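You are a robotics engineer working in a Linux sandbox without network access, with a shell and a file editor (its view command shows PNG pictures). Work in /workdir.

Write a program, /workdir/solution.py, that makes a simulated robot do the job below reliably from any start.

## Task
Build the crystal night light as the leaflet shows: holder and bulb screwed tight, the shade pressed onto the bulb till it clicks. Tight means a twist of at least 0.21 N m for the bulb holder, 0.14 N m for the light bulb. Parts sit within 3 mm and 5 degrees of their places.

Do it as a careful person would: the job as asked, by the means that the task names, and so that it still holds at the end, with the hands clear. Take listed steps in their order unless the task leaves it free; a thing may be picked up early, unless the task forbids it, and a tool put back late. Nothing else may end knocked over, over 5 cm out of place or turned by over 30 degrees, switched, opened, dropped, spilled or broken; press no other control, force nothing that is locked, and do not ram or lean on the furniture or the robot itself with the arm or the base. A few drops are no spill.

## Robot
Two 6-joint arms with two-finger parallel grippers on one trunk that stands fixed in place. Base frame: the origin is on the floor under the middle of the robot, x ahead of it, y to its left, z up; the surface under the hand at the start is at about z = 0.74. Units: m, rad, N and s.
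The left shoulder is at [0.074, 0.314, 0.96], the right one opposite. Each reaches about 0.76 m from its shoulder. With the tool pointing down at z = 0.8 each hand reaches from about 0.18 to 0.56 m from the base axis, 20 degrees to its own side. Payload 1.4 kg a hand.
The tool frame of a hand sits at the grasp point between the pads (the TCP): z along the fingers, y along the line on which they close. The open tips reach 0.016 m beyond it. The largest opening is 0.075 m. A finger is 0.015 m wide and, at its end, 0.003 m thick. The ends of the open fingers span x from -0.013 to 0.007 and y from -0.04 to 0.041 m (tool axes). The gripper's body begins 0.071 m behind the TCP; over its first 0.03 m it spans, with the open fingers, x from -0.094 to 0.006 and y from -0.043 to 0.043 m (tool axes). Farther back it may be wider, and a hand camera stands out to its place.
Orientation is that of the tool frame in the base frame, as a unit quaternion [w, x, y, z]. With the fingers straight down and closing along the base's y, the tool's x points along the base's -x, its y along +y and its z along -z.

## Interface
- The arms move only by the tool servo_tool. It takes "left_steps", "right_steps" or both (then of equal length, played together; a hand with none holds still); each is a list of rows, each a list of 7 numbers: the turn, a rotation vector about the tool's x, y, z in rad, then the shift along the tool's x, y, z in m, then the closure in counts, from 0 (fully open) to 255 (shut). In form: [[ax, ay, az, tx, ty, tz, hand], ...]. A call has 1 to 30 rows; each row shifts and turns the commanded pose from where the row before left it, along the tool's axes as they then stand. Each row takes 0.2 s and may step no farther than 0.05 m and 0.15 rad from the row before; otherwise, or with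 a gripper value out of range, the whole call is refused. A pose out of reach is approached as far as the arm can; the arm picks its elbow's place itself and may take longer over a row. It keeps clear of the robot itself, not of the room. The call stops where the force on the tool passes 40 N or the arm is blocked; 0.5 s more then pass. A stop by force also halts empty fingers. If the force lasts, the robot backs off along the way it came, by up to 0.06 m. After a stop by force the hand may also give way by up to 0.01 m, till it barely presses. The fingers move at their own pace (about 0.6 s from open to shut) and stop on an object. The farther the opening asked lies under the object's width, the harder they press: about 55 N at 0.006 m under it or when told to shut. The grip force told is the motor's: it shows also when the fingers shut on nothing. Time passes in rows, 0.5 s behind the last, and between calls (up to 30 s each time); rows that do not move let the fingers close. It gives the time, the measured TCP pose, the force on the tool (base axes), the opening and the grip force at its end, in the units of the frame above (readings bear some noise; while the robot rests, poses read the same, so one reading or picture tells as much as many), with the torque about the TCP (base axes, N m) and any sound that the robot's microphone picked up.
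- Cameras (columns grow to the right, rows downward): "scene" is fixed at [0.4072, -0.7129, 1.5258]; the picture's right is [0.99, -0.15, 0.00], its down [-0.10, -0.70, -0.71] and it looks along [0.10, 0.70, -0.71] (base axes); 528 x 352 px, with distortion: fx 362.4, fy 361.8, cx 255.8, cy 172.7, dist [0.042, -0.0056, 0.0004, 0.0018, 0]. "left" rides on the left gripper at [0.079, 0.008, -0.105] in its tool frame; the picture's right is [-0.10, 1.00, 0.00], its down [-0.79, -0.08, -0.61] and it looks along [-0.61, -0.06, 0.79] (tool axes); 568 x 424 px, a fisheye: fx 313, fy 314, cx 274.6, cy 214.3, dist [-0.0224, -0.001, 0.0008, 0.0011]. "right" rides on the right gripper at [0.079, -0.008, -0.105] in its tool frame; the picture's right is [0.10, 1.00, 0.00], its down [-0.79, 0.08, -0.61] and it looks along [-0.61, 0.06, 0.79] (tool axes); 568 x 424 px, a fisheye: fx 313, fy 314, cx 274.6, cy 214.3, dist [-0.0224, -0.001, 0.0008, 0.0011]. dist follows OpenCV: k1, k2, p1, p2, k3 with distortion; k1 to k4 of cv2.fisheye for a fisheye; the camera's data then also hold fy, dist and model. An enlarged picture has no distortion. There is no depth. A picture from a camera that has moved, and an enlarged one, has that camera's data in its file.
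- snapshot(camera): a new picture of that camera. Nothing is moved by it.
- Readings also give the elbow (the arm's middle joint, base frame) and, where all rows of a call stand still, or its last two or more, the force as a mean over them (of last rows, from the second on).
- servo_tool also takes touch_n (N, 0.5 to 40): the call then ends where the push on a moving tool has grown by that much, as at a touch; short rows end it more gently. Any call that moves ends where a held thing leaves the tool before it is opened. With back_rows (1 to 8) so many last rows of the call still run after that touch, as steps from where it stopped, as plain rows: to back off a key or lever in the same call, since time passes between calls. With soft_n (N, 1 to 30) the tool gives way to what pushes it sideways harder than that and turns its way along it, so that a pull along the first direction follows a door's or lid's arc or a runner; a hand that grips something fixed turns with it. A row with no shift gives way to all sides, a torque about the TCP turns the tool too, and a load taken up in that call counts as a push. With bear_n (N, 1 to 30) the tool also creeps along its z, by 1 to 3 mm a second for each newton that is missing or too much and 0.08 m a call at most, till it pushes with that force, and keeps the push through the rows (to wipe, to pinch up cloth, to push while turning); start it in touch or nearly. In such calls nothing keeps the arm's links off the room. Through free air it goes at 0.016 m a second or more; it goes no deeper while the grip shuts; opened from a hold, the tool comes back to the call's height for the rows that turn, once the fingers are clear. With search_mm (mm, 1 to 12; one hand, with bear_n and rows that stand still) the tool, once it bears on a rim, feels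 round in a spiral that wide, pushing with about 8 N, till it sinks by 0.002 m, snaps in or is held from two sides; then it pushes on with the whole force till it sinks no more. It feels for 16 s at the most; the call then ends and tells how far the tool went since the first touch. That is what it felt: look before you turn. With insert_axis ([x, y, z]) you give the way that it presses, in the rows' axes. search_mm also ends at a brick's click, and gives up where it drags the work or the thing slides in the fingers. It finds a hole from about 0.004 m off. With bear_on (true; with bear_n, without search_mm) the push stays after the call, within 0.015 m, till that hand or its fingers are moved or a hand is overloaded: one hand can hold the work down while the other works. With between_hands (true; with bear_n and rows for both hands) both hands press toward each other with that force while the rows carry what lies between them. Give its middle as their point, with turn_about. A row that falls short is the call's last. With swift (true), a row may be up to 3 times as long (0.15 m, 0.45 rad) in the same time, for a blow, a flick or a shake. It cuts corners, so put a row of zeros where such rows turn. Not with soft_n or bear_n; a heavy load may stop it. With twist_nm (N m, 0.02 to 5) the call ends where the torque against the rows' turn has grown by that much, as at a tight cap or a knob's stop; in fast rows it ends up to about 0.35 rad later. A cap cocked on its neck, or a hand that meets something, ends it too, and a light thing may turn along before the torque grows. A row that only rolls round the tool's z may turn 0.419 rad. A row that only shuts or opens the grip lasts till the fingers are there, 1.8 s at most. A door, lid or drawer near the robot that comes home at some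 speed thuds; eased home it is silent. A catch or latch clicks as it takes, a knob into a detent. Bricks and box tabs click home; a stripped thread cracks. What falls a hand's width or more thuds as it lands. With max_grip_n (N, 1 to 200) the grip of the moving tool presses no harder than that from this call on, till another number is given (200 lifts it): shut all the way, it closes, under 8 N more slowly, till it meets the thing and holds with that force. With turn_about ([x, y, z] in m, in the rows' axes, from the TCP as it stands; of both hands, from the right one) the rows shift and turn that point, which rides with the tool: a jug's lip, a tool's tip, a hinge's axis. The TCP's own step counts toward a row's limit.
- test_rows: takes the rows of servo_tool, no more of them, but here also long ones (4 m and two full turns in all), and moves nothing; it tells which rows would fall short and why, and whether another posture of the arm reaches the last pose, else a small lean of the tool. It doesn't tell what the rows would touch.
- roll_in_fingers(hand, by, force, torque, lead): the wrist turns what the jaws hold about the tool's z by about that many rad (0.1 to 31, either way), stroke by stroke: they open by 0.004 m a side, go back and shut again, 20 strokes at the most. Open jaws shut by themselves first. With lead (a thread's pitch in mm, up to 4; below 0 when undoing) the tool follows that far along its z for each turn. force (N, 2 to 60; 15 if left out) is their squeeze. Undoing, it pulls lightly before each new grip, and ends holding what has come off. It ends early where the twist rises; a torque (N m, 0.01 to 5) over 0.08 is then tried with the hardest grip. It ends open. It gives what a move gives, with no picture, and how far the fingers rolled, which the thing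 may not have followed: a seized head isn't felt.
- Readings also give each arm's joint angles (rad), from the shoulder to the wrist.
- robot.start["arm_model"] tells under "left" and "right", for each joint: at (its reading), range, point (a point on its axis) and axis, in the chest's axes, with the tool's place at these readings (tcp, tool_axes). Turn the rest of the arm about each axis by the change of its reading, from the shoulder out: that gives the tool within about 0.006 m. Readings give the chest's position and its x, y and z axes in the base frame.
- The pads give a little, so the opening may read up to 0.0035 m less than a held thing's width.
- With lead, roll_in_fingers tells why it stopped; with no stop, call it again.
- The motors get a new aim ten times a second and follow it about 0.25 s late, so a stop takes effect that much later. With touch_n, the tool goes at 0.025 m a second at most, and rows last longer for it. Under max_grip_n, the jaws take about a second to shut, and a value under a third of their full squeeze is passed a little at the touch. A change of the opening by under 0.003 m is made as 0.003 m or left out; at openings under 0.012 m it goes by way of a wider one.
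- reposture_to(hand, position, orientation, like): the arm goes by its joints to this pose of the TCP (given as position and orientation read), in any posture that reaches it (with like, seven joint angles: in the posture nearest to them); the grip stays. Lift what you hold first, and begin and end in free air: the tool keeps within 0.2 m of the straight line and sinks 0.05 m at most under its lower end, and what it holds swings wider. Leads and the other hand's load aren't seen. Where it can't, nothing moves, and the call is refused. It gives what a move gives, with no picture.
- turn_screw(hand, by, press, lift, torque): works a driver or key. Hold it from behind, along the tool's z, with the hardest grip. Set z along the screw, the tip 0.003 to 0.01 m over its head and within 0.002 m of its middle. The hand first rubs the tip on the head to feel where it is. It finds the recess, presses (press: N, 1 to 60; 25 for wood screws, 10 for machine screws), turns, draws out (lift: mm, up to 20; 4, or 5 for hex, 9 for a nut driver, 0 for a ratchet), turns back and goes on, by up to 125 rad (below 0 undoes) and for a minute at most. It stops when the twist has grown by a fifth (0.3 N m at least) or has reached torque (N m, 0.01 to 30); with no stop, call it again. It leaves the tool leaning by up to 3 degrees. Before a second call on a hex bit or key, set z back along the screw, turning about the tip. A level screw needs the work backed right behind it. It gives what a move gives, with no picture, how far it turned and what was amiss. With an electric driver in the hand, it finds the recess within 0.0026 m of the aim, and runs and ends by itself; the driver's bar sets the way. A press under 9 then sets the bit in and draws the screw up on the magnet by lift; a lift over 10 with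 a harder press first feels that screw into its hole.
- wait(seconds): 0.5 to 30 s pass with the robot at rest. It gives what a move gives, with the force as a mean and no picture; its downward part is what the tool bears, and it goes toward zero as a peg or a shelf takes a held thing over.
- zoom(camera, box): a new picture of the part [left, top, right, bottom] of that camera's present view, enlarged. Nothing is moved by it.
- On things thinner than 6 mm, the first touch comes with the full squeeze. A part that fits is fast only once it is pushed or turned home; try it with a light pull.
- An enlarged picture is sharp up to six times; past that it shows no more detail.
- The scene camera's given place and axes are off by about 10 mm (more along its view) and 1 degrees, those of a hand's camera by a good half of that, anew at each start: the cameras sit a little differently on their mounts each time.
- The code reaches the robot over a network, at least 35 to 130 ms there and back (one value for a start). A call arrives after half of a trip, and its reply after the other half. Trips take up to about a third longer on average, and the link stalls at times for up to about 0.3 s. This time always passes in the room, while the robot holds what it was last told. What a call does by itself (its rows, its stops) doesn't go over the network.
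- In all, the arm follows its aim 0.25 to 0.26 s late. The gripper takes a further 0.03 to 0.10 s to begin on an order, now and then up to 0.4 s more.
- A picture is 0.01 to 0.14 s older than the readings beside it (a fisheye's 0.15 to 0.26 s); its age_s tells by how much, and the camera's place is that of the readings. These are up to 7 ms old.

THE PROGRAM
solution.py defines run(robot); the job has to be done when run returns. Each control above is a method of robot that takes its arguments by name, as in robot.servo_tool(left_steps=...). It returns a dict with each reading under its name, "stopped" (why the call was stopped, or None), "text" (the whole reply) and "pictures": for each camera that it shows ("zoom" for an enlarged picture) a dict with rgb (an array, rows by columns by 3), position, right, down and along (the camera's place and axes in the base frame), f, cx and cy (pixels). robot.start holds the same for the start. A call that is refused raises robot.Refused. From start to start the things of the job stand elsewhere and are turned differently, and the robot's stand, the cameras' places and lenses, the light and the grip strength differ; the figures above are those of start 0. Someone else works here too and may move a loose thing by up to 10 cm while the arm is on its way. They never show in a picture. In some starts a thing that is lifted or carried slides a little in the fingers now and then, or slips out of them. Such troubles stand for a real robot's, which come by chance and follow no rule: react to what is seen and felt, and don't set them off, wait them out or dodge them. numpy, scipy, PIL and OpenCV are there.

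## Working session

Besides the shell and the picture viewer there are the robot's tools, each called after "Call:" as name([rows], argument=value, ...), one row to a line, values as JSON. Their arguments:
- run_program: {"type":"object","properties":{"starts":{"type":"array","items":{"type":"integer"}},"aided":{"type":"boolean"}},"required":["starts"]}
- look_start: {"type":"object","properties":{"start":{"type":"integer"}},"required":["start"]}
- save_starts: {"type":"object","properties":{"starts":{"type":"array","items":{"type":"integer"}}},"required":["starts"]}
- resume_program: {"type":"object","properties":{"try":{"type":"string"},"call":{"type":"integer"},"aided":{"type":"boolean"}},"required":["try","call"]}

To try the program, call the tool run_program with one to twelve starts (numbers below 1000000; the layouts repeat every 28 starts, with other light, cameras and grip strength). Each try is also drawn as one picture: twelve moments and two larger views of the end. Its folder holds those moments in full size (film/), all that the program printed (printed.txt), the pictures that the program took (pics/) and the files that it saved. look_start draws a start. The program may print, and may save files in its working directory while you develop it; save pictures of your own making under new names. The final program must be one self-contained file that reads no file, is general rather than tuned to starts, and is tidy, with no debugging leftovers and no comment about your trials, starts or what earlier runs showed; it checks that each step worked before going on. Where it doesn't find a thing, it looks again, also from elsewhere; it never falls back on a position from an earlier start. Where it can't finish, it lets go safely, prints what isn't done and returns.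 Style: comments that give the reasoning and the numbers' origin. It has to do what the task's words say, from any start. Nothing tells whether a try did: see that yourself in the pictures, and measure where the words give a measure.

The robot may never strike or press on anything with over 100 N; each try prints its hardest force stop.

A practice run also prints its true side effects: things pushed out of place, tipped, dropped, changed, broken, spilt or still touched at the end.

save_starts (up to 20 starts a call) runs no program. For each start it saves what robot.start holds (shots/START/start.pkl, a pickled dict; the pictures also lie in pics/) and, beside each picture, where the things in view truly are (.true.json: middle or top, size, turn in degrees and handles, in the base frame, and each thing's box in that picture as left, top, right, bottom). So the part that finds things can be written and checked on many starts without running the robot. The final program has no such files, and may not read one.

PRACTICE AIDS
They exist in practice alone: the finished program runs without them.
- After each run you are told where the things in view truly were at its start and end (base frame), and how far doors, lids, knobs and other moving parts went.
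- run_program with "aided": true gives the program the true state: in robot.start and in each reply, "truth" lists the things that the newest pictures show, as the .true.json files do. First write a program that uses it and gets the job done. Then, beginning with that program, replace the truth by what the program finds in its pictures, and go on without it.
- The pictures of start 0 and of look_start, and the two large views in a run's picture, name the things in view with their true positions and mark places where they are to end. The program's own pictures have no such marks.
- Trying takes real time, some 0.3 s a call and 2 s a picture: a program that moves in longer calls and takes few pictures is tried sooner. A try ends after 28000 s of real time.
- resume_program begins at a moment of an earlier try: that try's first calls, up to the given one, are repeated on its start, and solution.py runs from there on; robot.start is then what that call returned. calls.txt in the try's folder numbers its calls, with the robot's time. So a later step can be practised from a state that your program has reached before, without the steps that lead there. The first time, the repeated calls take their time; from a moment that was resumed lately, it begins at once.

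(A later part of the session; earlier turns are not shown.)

```bash
cd /workdir && ls -la && wc -l src/*.py && cat mk.sh
```

```text
total 284
drwxr-xr-x  9 agent agent  4096 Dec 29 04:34 .
drwxr-xr-x 22 root  root   4096 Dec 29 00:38 ..
drwxr-xr-x  2 agent agent  4096 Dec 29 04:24 __pycache__
-rw-r--r--  1 agent agent  2832 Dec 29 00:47 an1.py
-rw-r--r--  1 agent agent   924 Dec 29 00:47 an2.py
-rw-r--r--  1 agent agent  1029 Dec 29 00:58 an3.py
-rw-r--r--  1 agent agent  3485 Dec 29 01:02 an4.py
-rw-r--r--  1 agent agent  2704 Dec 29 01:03 an5.py
-rw-r--r--  1 agent agent  1032 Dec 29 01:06 an6.py
-rw-r--r--  1 agent agent  2590 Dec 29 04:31 dev.py
-rw-r--r--  1 agent agent  1754 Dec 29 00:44 kin.py
-rw-r--r--  1 agent agent  1219 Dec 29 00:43 kin0.py
-rwxr-xr-x  1 agent agent   129 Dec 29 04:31 mk.sh
-rw-r--r--  1 agent agent   672 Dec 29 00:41 mont.py
drwxr-xr-x  2 agent agent  4096 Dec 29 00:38 pics
-rw-r--r--  1 agent agent   706 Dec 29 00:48 reach.py
drwxr-xr-x 56 agent agent  4096 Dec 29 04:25 runs
drwxr-xr-x 22 agent agent  4096 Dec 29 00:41 shots
-rw-r--r--  1 agent agent 79339 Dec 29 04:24 solution.py
drwxr-xr-x  2 agent agent  4096 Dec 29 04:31 src
drwxr-xr-x  3 agent agent  4096 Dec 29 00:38 start0
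-rw-r--r--  1 agent agent   835 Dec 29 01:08 t1.py
-rw-r--r--  1 agent agent  3966 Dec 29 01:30 t10.py
-rw-r--r--  1 agent agent  1686 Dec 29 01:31 t11.py
-rw-r--r--  1 agent agent  2592 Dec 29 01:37 t12.py
-rw-r--r--  1 agent agent  1171 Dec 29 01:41 t13.py
-rw-r--r--  1 agent agent   517 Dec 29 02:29 t14.py
-rw-r--r--  1 agent agent   750 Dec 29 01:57 t15.py
-rw-r--r--  1 agent agent   844 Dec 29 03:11 t16.py
-rw-r--r--  1 agent agent   280 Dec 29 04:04 t17.py
-rw-r--r--  1 agent agent   364 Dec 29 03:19 t18.py
-rw-r--r--  1 agent agent   267 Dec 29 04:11 t19.py
-rw-r--r--  1 agent agent  2321 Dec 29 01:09 t2.py
-rw-r--r--  1 agent agent   798 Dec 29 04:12 t20.py
-rw-r--r--  1 agent agent   198 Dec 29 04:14 t21.py
-rw-r--r--  1 agent agent   878 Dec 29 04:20 t22.py
-rw-r--r--  1 agent agent  1537 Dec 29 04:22 t23.py
-rw-r--r--  1 agent agent  1687 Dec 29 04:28 t24.py
-rw-r--r--  1 agent agent  1938 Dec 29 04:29 t25.py
-rw-r--r--  1 agent agent  1618 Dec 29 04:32 t26.py
-rw-r--r--  1 agent agent   929 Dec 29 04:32 t27.py
-rw-r--r--  1 agent agent  1524 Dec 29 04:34 t28.py
-rw-r--r--  1 agent agent  1644 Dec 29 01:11 t3.py
-rw-r--r--  1 agent agent  1095 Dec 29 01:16 t4.py
-rw-r--r--  1 agent agent   637 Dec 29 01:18 t5.py
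-rw-r--r--  1 agent agent  1151 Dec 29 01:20 t6.py
-rw-r--r--  1 agent agent  1626 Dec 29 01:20 t7.py
-rw-r--r--  1 agent agent   543 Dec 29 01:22 t8.py
-rw-r--r--  1 agent agent   783 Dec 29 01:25 t9.py
drwxr-xr-x  2 agent agent  4096 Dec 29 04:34 v
    67 src/a_geo.py
   133 src/b_shapes.py
   184 src/c_view.py
   169 src/d_kin.py
     9 src/e1.py
    15 src/e10.py
     5 src/e11.py
    21 src/e12.py
    16 src/e13.py
    15 src/e14.py
    29 src/e15.py
     3 src/e16.py
    39 src/e17.py
    40 src/e18.py
    20 src/e19.py
    14 src/e2.py
    10 src/e20.py
    28 src/e3.py
    22 src/e4.py
    31 src/e5.py
    17 src/e6.py
    25 src/e7.py
     9 src/e8.py
    16 src/e9.py
    93 src/e_room.py
   248 src/f_arm.py
   100 src/g_eyes.py
   205 src/ga_map.py
   168 src/h_hands.py
    87 src/i_build.py
   147 src/j_screw.py
    30 src/x0.py
    84 src/x1.py
    91 src/x2.py
  2190 total
#!/bin/sh
export LC_ALL=C; cd /workdir; cat src/[a-w]*_*.py src/x2.py src/$1.py > solution.py; python3 -m py_compile solution.py
```

```bash
cd /workdir && cat src/a_geo.py src/b_shapes.py src/c_view.py
```

```text
import cv2
import numpy as np
from scipy.optimize import least_squares
from scipy.spatial.transform import Rotation

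# ----------------------------------------------------------------------------------------------
# Geometry
# ----------------------------------------------------------------------------------------------
UP = np.array([0.0, 0.0, 1.0])
DEG = np.pi / 180


def norm(v):
    return float(np.sqrt(np.dot(v, v)))


def unit(v):
    v = np.asarray(v, float)
    return v / (np.linalg.norm(v, axis=-1, keepdims=True) + 1e-12)


def cross(a, b):
    return np.array([a[1] * b[2] - a[2] * b[1], a[2] * b[0] - a[0] * b[2], a[0] * b[1] - a[1] * b[0]])


def turn(v):
    """Rotation matrix of a rotation vector."""
    t = norm(v)
    if t < 1e-12:
        return np.eye(3)
    x, y, z = np.asarray(v) / t
    k = np.array([[0, -z, y], [z, 0, -x], [-y, x, 0]])
    return np.eye(3) + np.sin(t) * k + (1 - np.cos(t)) * k @ k


def rotvec(m):
    return Rotation.from_matrix(m).as_rotvec()


def angle(a, b):
    return float(np.arctan2(norm(cross(a, b)), np.dot(a, b)))


def swing(a, b):
    """The smallest rotation that takes direction a to direction b."""
    return turn(unit(cross(a, b)) * angle(a, b))


def across(a):
    """Two unit vectors at right angles to a and to each other."""
    e = unit(cross(a, [1.0, 0, 0] if abs(a[0]) < 0.8 else [0, 1.0, 0]))
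    return e, cross(a, e)


def leaning(tilt, azimuth):
    return np.array([np.sin(tilt) * np.cos(azimuth), np.sin(tilt) * np.sin(azimuth), np.cos(tilt)])


def flat(v):
    return np.array([v[0], v[1], 0.0])


def nearest_rotation(m):
    u, _, v = np.linalg.svd(m)
    return u @ v


# ----------------------------------------------------------------------------------------------
# Shapes.  Every part is turned on a lathe, so a profile describes it: points (r, z) in mm from
# the middle of its height, running up the outside; z points up in the finished lamp.  A third
# number marks a corner that shows as a line even where it is not part of the silhouette (or,
# if negative, one that is not there at all).
# ----------------------------------------------------------------------------------------------
class Shape:
    def __init__(self, name, profile):
        self.name = name
        self.set_profile(profile)

    def set_profile(self, profile):
        self.profile = profile
        self.r, self.z = np.array([p[:2] for p in profile], float).T * 1e-3
        self.sharp = np.array([p[2] if len(p) > 2 else 0 for p in profile], float)
        self.radius, self.top, self.bottom = self.r.max(), self.z.max(), self.z.min()
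        self.reach = np.hypot(self.r, self.z).max()

    def contains(self, r, z):
        """Whether points, given by radius and height, lie inside the profile (crossing count)."""
        r0, z0, r1, z1 = self.r, self.z, np.roll(self.r, -1), np.roll(self.z, -1)
        inside = np.zeros(r.shape, bool)
        for k in np.flatnonzero(z0 != z1):
            at = r0[k] + (z - z0[k]) * (r1[k] - r0[k]) / (z1[k] - z0[k])
            inside ^= ((z0[k] > z) != (z1[k] > z)) & (r < at)
        return inside

    def depth(self, axis):
        """How far the part reaches below its middle when its axis points that way."""
        return float(np.max(self.r * np.hypot(axis[0], axis[1]) - self.z * axis[2]))

    def hides(self, points, eye, centre, axis):
        """Whether the part lies on the way from each point to the eye."""
        way = unit(eye - points)
        rel = points - centre
        mid = -np.sum(rel * way, 1)
        t = np.maximum(mid[:, None] + self.reach * np.linspace(-1, 1, 25), 0.002)
        x = rel[:, None] + way[:, None] * t[..., None]
        z = x @ axis
        r = np.sqrt(np.maximum(np.sum(x * x, 2) - z * z, 0))
        return (self.contains(r + 3e-4, z + 3e-4) & self.contains(r + 3e-4, z - 3e-4)).any(1)

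    def outline(self, centre, axis, eye, step):
        """Points, tangents and weights of the lines that the part shows to an eye."""
        v = eye - centre
        h = v @ axis
        rho = norm(v - h * axis) + 1e-9
        e1 = (v - h * axis) / rho if rho > 1e-6 else across(axis)[0]
        e2 = cross(axis, e1)
        r, z = self.r, self.z
        nr, nz = np.roll(z, -1) - z, r - np.roll(r, -1)
        limit = nr * r - nz * (h - z)  # a face is seen where nr * rho * cos(phi) exceeds this

        # Circles: at sharp corners, and wherever a seen face borders on one that is turned away.
        count = np.where(r > 0, np.maximum(6, 2 * np.pi * r / step), 0).astype(int)
        k = np.repeat(np.arange(len(r)), count)
        phi = (np.arange(len(k)) - (np.cumsum(count) - count)[k] + 0.5) / count[k] * 2 * np.pi
        after = nr[k] * rho * np.cos(phi) > limit[k]
        before = nr[k - 1] * rho * np.cos(phi) > limit[k - 1]
        convex = (nr[k - 1] * nz[k] - nz[k - 1] * nr[k]) > 0
        weight = np.where(after & before, self.sharp[k], (after != before) & convex & (self.sharp[k] >= 0))
        k, phi, weight = k[weight > 0], phi[weight > 0], weight[weight > 0]
        rr, zz, dr, dz, dphi = [r[k]], [z[k]], [0 * phi], [0 * phi], [1 + 0 * phi]
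        phis, weights = [phi], [weight]

        # Straight silhouettes of the cones and cylinders.
        for k in np.flatnonzero((nr > 0) & (np.abs(limit) < nr * rho)):
            n = int(np.hypot(nr[k], nz[k]) / step + 0.7)
            s = np.tile((np.arange(n) + 0.5) / max(n, 1), 2)
            phis.append(np.repeat([1.0, -1.0], n) * np.arccos(limit[k] / (nr[k] * rho)))
            for values, new in ((rr, r[k] - s * nz[k]), (zz, z[k] + s * nr[k]), (dr, 0 * s - nz[k]),
                                (dz, 0 * s + nr[k]), (dphi, 0 * s), (weights, 0 * s + 1)):
                values.append(new)
        rr, zz, dr, dz, dphi, phi = (np.concatenate(a)[:, None] for a in (rr, zz, dr, dz, dphi, phis))
        out = np.cos(phi) * e1 + np.sin(phi) * e2
        points = centre + rr * out + zz * axis
        tangents = unit(dr * out + dz * axis + dphi * (np.cos(phi) * e2 - np.sin(phi) * e1))
        seen = ~self.hides(points, eye, centre, axis)
        return points[seen], tangents[seen], np.concatenate(weights)[seen]


class Fingertip:
    """The outline of a finger's end as the hand's camera sees it, from the pad's near corner (mm)."""
    name, radius, reach = "fingertip", 0.02, 0.03
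    CORNER = np.array([0.0056, 0, 0.016])
    LINE = np.array([(-19, 0, 0.35), (-7.3, 0, 13.5), (-4.7, 0, 16.1), (5.6, 0, 16), (6.2, 1, 15.6), (6.2, 1.9, 16.15),
                     (6.2, 2.76, 15.44), (6.2, 7.45, -11.1), (6.2, 9.8, -16.9)]) * 1e-3 - CORNER

    def __init__(self, rot, sign):
        self.line = self.LINE * [1, sign, 1] @ rot.T

    def outline(self, centre, axis, eye, step):
        counts = [int(norm(b - a) / step * 2) + 1 for a, b in zip(self.line, self.line[1:])]
        points = [np.linspace(a, b, 2 * n + 1)[1::2] for a, b, n in zip(self.line, self.line[1:], counts)]
        return centre + np.concatenate(points), np.repeat(unit(np.diff(self.line, axis=0)), counts, 0), np.ones(sum(counts))


def arc(radius, z, first, last, n):
    return [(radius * np.cos(a), z + radius * np.sin(a)) for a in np.linspace(first, last, n)]


def bored(outside):
    """Adds the 11 mm through hole, with its 1 mm chamfer at each end, to a profile."""
    lo, hi = outside[0][1], outside[-1][1]
    return [(5.5, lo + 1, 0.7), (6.5, lo, 0.5)] + outside + [(6.5, hi, 0.5), (5.5, hi - 1, 0.7)]


def ball(radius, half):
    a = np.arcsin(half / radius)
    return bored(arc(radius, 0, -a, a, 17))


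COLLAR = Shape("bronze collar", bored([(17, -6, 1), (17, 2, 0.7), (12, 6)]))
LARGE_BALL = Shape("large crystal ball", ball(23, 21))
BEAD = Shape("brass bead", bored([(9, -6), (12, -4, 0.7), (12, 4, 0.7), (9, 6)]))
SMALL_BALL = Shape("small crystal ball", ball(18.5, 16.5))
DISH = Shape("drip dish", bored([(11, -11), (34, -5.1), (34, -4.1, 1), (10.9, -8.4, 0.3), (10.9, 11, 1)]))
SLEEVE = Shape("candle sleeve", bored([(11, -18.8, 1), (11, 18.8, 1)]))
HOLDER = Shape("bulb holder", [(0, -9), (5.35, -9), (5.35, -17.9, 0.5), (6.35, -18.9, 0.5), (11, -18.9, 0.5),
                               (15, -14.9, 0.5), (15, 3.7, 0.7), (15, 18.9, 1), (8.2, 18.9, 0.3), (7.2, 17.9, 0.5),
                               (7.2, 9), (0, 9)])
BULB = Shape("light bulb", [(0, -35.1), (4.4, -35.1), (6.5, -30.8), (6.5, -19.7, 0.3), (7.9, -18.2), (10.9, -8.2)]
             + arc(20.9, 14.2, -46.5 * DEG, 90 * DEG, 17))
SHADE = Shape("small lampshade", [(0, -47), (61.5, -47), (60, -43, 1), (42.2, 25.7, 1), (40.2, 30, 1), (0, 30)])
# The foot's heights count from the table.
FOOT = Shape("night light foot", [(0, 0), (52, 0), (52, 9, 0.7), (46.3, 10.4, 0.5), (44.1, 16.5, 0.7), (15, 24),
                                  (5, 24), (5, 194), (4, 196), (0, 196)])
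# The rod's upper end, from its tip: 12 mm of thread, then the plain shaft.
ROD = Shape("rod", [(0, -36), (5, -36, -1), (5, -11.9, 1), (4.9, -11.4), (4.9, -2.5), (3.95, 0, 1), (0, 0)])
STACK = [COLLAR, LARGE_BALL, BEAD, SMALL_BALL, DISH, SLEEVE]  # in the leaflet's order
DOME, ROD_TOP = 0.024, 0.196  # heights over the table


# ----------------------------------------------------------------------------------------------
# Pictures and fitting
# ----------------------------------------------------------------------------------------------
class View:
    """A picture with its lens and its camera's pose (eye; axes as columns right, down, along)."""

    def __init__(self, picture, eye=None, axes=None):
        self.rgb = np.asarray(picture["rgb"])[..., :3].astype(np.float32)
        self.size = np.array(self.rgb.shape[1::-1])
        self.f = np.array([picture["f"], picture.get("fy", picture["f"])], float)
        self.c = np.array([picture["cx"], picture["cy"]], float)
        self.k = np.array(picture["dist"], float) if picture.get("model") == "fisheye" else None
        self.eye = np.array(picture["position"], float) if eye is None else eye
        self.axes = nearest_rotation(np.c_[picture["right"], picture["down"], picture["along"]]) if axes is None else axes
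        self.free = cv2.erode((self.rgb.max(2) > 0).astype(np.uint8), np.ones((3, 3))) > 0
        self.free = cv2.morphologyEx(self.free.astype(np.uint8), cv2.MORPH_CLOSE, np.ones((15, 15))) > 0
        self.q = self.tool = self.opening = None
        self.screens = []  # other things, which may stand in the way
        self.cache = {}

    def bend(self, t):
        return 1 + t ** 2 * (self.k[0] + t ** 2 * (self.k[1] + t ** 2 * (self.k[2] + t ** 2 * self.k[3])))

    def project(self, points):
        x = (np.asarray(points) - self.eye) @ self.axes
        if self.k is None:
            return x[..., :2] / np.maximum(x[..., 2:], 1e-3) * self.f + self.c
        r = np.hypot(x[..., :1], x[..., 1:2]) + 1e-12
        t = np.minimum(np.arctan2(r, x[..., 2:]), 1.5)
        return x[..., :2] / r * t * self.bend(t) * self.f + self.c

    def rays(self, pixels):
        x = (np.asarray(pixels, float) - self.c) / self.f
        if self.k is None:
            return unit(np.concatenate([x, np.ones_like(x[..., :1])], -1)) @ self.axes.T
        r = np.hypot(x[..., :1], x[..., 1:]) + 1e-12
        t = r
        for _ in range(4):
            t = r / self.bend(t)
        return np.concatenate([x / r * np.sin(t), np.cos(t)], -1) @ self.axes.T

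    def scale(self, point):
        """Pixels to the metre at that point."""
        d = point - self.eye
        return self.f[0] / (norm(d) if self.k is not None else max(d @ self.axes[:, 2], 0.02))

    def usable(self, pixels):
        u = np.round(pixels).astype(int)
        inside = np.all((u > 2) & (u < self.size - 3), -1)
        u = np.clip(u, 0, self.size - 1)
        return inside & self.free[u[..., 1], u[..., 0]]

    def covered(self, points):
        """Whether the camera's own hand is in the way of those points."""
        if self.tool is None:
            return np.zeros(points.shape[:-1], bool)
        x, eye = (points - self.tool[0]) @ self.tool[1], (self.eye - self.tool[0]) @ self.tool[1]
        way = x - eye
        # The fingers' sides toward the camera: 3 mm thick at the end, 8 mm at 15 mm behind the TCP.
        t = (0.007 - eye[0]) / np.minimum(way[..., 0], -1e-9)
        at = eye + t[..., None] * way
        out = np.abs(at[..., 1]) - self.opening / 2
        hidden = (t < 1) & (at[..., 2] < 0.017) & (out < np.interp(at[..., 2], [-0.05, -0.015, 0.016], [0.025, 0.0095, 0.0045]))
        hidden &= (out > -0.0005) | (at[..., 2] < -0.058)
        # Their pads, whose far edges slope back at 45 degrees.
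        t = (np.sign(way[..., 1]) * (self.opening / 2 + 0.001) - eye[1]) / (way[..., 1] + 1e-12)
        at = eye + t[..., None] * way
        hidden |= (t > 0) & (t < 1) & (at[..., 2] < 0.017) & (at[..., 0] < 0.008) & (at[..., 0] > at[..., 2] - 0.026)
        for other in self.screens:
            hidden |= other.shape.hides(points.reshape(-1, 3), self.eye, other.centre, other.axis).reshape(hidden.shape)
        return hidden

    def channels(self, blur):
        """Brightness and two colour differences."""
        if blur not in self.cache:
            r, g, b = cv2.split(cv2.GaussianBlur(self.rgb, (0, 0), blur))
            self.cache[blur] = cv2.merge([(r + g + b) / 3, 1.2 * (r - b), 1.2 * (g - (r + b) / 2)])
        return self.cache[blur]

    def directions(self, shrink, spread):
        """Edge directions as doubled-angle vectors, near unit length on any clear edge."""
        if (shrink, spread) not in self.cache:
            img = self.channels(0.7 * shrink)[::shrink, ::shrink]
            gx, gy = (cv2.Sobel(img, -1, *d) / (8 * img[..., :1] + 200) for d in ((1, 0), (0, 1)))
            field = np.dstack([(gx * gx - gy * gy).sum(2), 2 * (gx * gy).sum(2)])
            field /= (gx * gx + gy * gy).sum(2, keepdims=True) + 0.02 ** 2
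            field *= self.free[::shrink, ::shrink, None]
            self.cache[shrink, spread] = cv2.GaussianBlur(field, (0, 0), spread)
        return self.cache[shrink, spread]

    def lines(self, shape, centre, axis, spacing):
        """A part's outline in this picture: points, tangents, weights, pixels and normals."""
        points, tangents, weights = shape.outline(centre, axis, self.eye, spacing)
        u = self.project(points)
        t = unit(self.project(points + 1e-4 * tangents) - u)
        return points, tangents, weights, u, np.c_[-t[:, 1], t[:, 0]]

    def edges(self, u, normals, reach, blur):
        """Edge strength along each normal, at whole pixels from -reach to reach."""
        s = np.arange(-reach - 1, reach + 2)[None, :, None]
        along = np.c_[normals[:, 1], -normals[:, 0]][:, None] * 1.5 * blur
        grid = (u[:, None] + s * normals[:, None]).astype(np.float32)
        img = self.channels(blur)
        v = sum(cv2.remap(img, (grid + k * along).astype(np.float32), None, cv2.INTER_LINEAR,
                          borderMode=cv2.BORDER_REPLICATE) for k in (-1, 0, 1)) / 3
        contrast = np.linalg.norm(v[:, 2:] - v[:, :-2], axis=2) / (v[..., 0].mean(1, keepdims=True) + 25)
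        return contrast * blur * self.usable(grid[:, 1:-1])


class Fit:
    """A part's pose as one picture shows it."""

    def __init__(self, shape, centre, axis, score=0.0, info=None, shown=1.0):
        self.shape, self.centre, self.axis = shape, np.array(centre, float), np.array(axis, float)
        self.score, self.info, self.shown = score, info, shown


def search(view, shape, poses, radius, keep=3):
    """Slides the outline of each trial pose over the picture, up to radius (m) across the view."""
    scale = view.scale(poses[0][0])
    shrink = int(np.clip(scale * shape.radius / 22, 1, 6))
    pad = int(radius * scale / shrink) + 2
    field = view.directions(shrink, 0.9)
    found = []
    for centre, axis in poses:
        _, _, w, u, n = view.lines(shape, centre, axis, max(shape.reach / 14, 2 * shrink / scale))
        if len(u) < 8:
            continue
        cell = np.round(u / shrink).astype(int)
        lo, hi = cell.min(0), cell.max(0) + 1
        stamp = np.zeros((*(hi - lo)[::-1], 2), np.float32)
        np.add.at(stamp, (cell[:, 1] - lo[1], cell[:, 0] - lo[0]),
                  w[:, None] * np.c_[n[:, 0] ** 2 - n[:, 1] ** 2, 2 * n[:, 0] * n[:, 1]])
        if (hi - lo).max() > 900:
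            continue
        window = cv2.warpAffine(field, np.float32([[1, 0, pad - lo[0]], [0, 1, pad - lo[1]]]),
                                tuple(int(x) for x in hi - lo + 2 * pad), flags=cv2.INTER_NEAREST)
        _, best, _, at = cv2.minMaxLoc(cv2.matchTemplate(window, stamp, cv2.TM_CCORR))
        mid = view.project(centre)
        move = swing(view.rays(mid), view.rays(mid + (np.array(at) - pad) * shrink))
        found.append(Fit(shape, view.eye + move @ (centre - view.eye), move @ axis, best / w.sum()))
    return sorted(found, key=lambda f: -f.score)[:keep]


def refine(view, start, place=0.01, lean=0.2, first=0.0012):
    """Pulls the outline onto the edges.  place (m) and lean (rad) tie it to its starting pose."""
    shape, centre, axis = start.shape, start.centre.copy(), start.axis.copy()
    scale = view.scale(centre)
    fine = max(0.8, scale * 1.2e-4)
    blur = 0.7 if fine < 1 else 1.0
    info = None
    for width in np.r_[np.geomspace(max(first * scale, 1.5 * fine), fine, 7), fine]:
        points, tangents, w, u, n = view.lines(shape, centre, axis, max(shape.reach / 40, 2.5 / scale))
        ok = view.usable(u) & ~view.covered(points)
        shown = w[ok].sum() / max(w.sum(), 1)
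        if ok.sum() < 12:
            return Fit(shape, centre, axis, 0.0, None, shown)
        points, tangents, w, u, n = points[ok], tangents[ok], w[ok], u[ok], n[ok]
        reach = int(2.5 * width) + 2
        g = view.edges(u, n, reach, blur)
        s = np.arange(1 - reach, reach)
        peak = (g[:, 1:-1] >= g[:, :-2]) & (g[:, 1:-1] > g[:, 2:])
        merit = peak * g[:, 1:-1] ** 2 / (g[:, 1:-1] ** 2 + 0.025 ** 2) * np.exp(-0.25 * (s / width) ** 2)
        k, i = np.argmax(merit * g[:, 1:-1] ** 0.3, 1), np.arange(len(u))
        a, b, c = g[i, k], g[i, k + 1], g[i, k + 2]
        off = s[k] + np.clip(0.5 * (a - c) / (a - 2 * b + c - 1e-9), -0.5, 0.5)
        sure = merit[i, k] * np.exp(0.25 * (s[k] ** 2 - off ** 2) / width ** 2)

        # An edge point and the eye span a plane with the tangent; the model point belongs in it.
        plane = unit(np.cross(view.rays(u + off[:, None] * n), tangents))
        e = np.array(across(axis))
        jac = np.c_[plane, np.cross(points - centre, plane) @ e.T]
        gap = np.sum(plane * (points - view.eye), 1)
        weight = w * sure * (scale / width) ** 2 * min(1, 40 / len(u))
        info = jac.T @ (jac * weight[:, None])
        tie = np.array([place ** -2] * 3 + [lean ** -2] * 2)
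        drift = np.r_[centre - start.centre, e @ cross(start.axis, axis)]
        step = -np.linalg.solve(info + np.diag(tie), jac.T @ (weight * gap) + tie * drift)
        centre, axis = centre + step[:3], turn(step[3:] @ e) @ axis
    lift = np.zeros((5, 6))
    lift[:3, :3], lift[3:, 3:] = np.eye(3), e
    return Fit(shape, centre, axis, float(w @ sure / w.sum()), lift.T @ info @ lift, shown)
```

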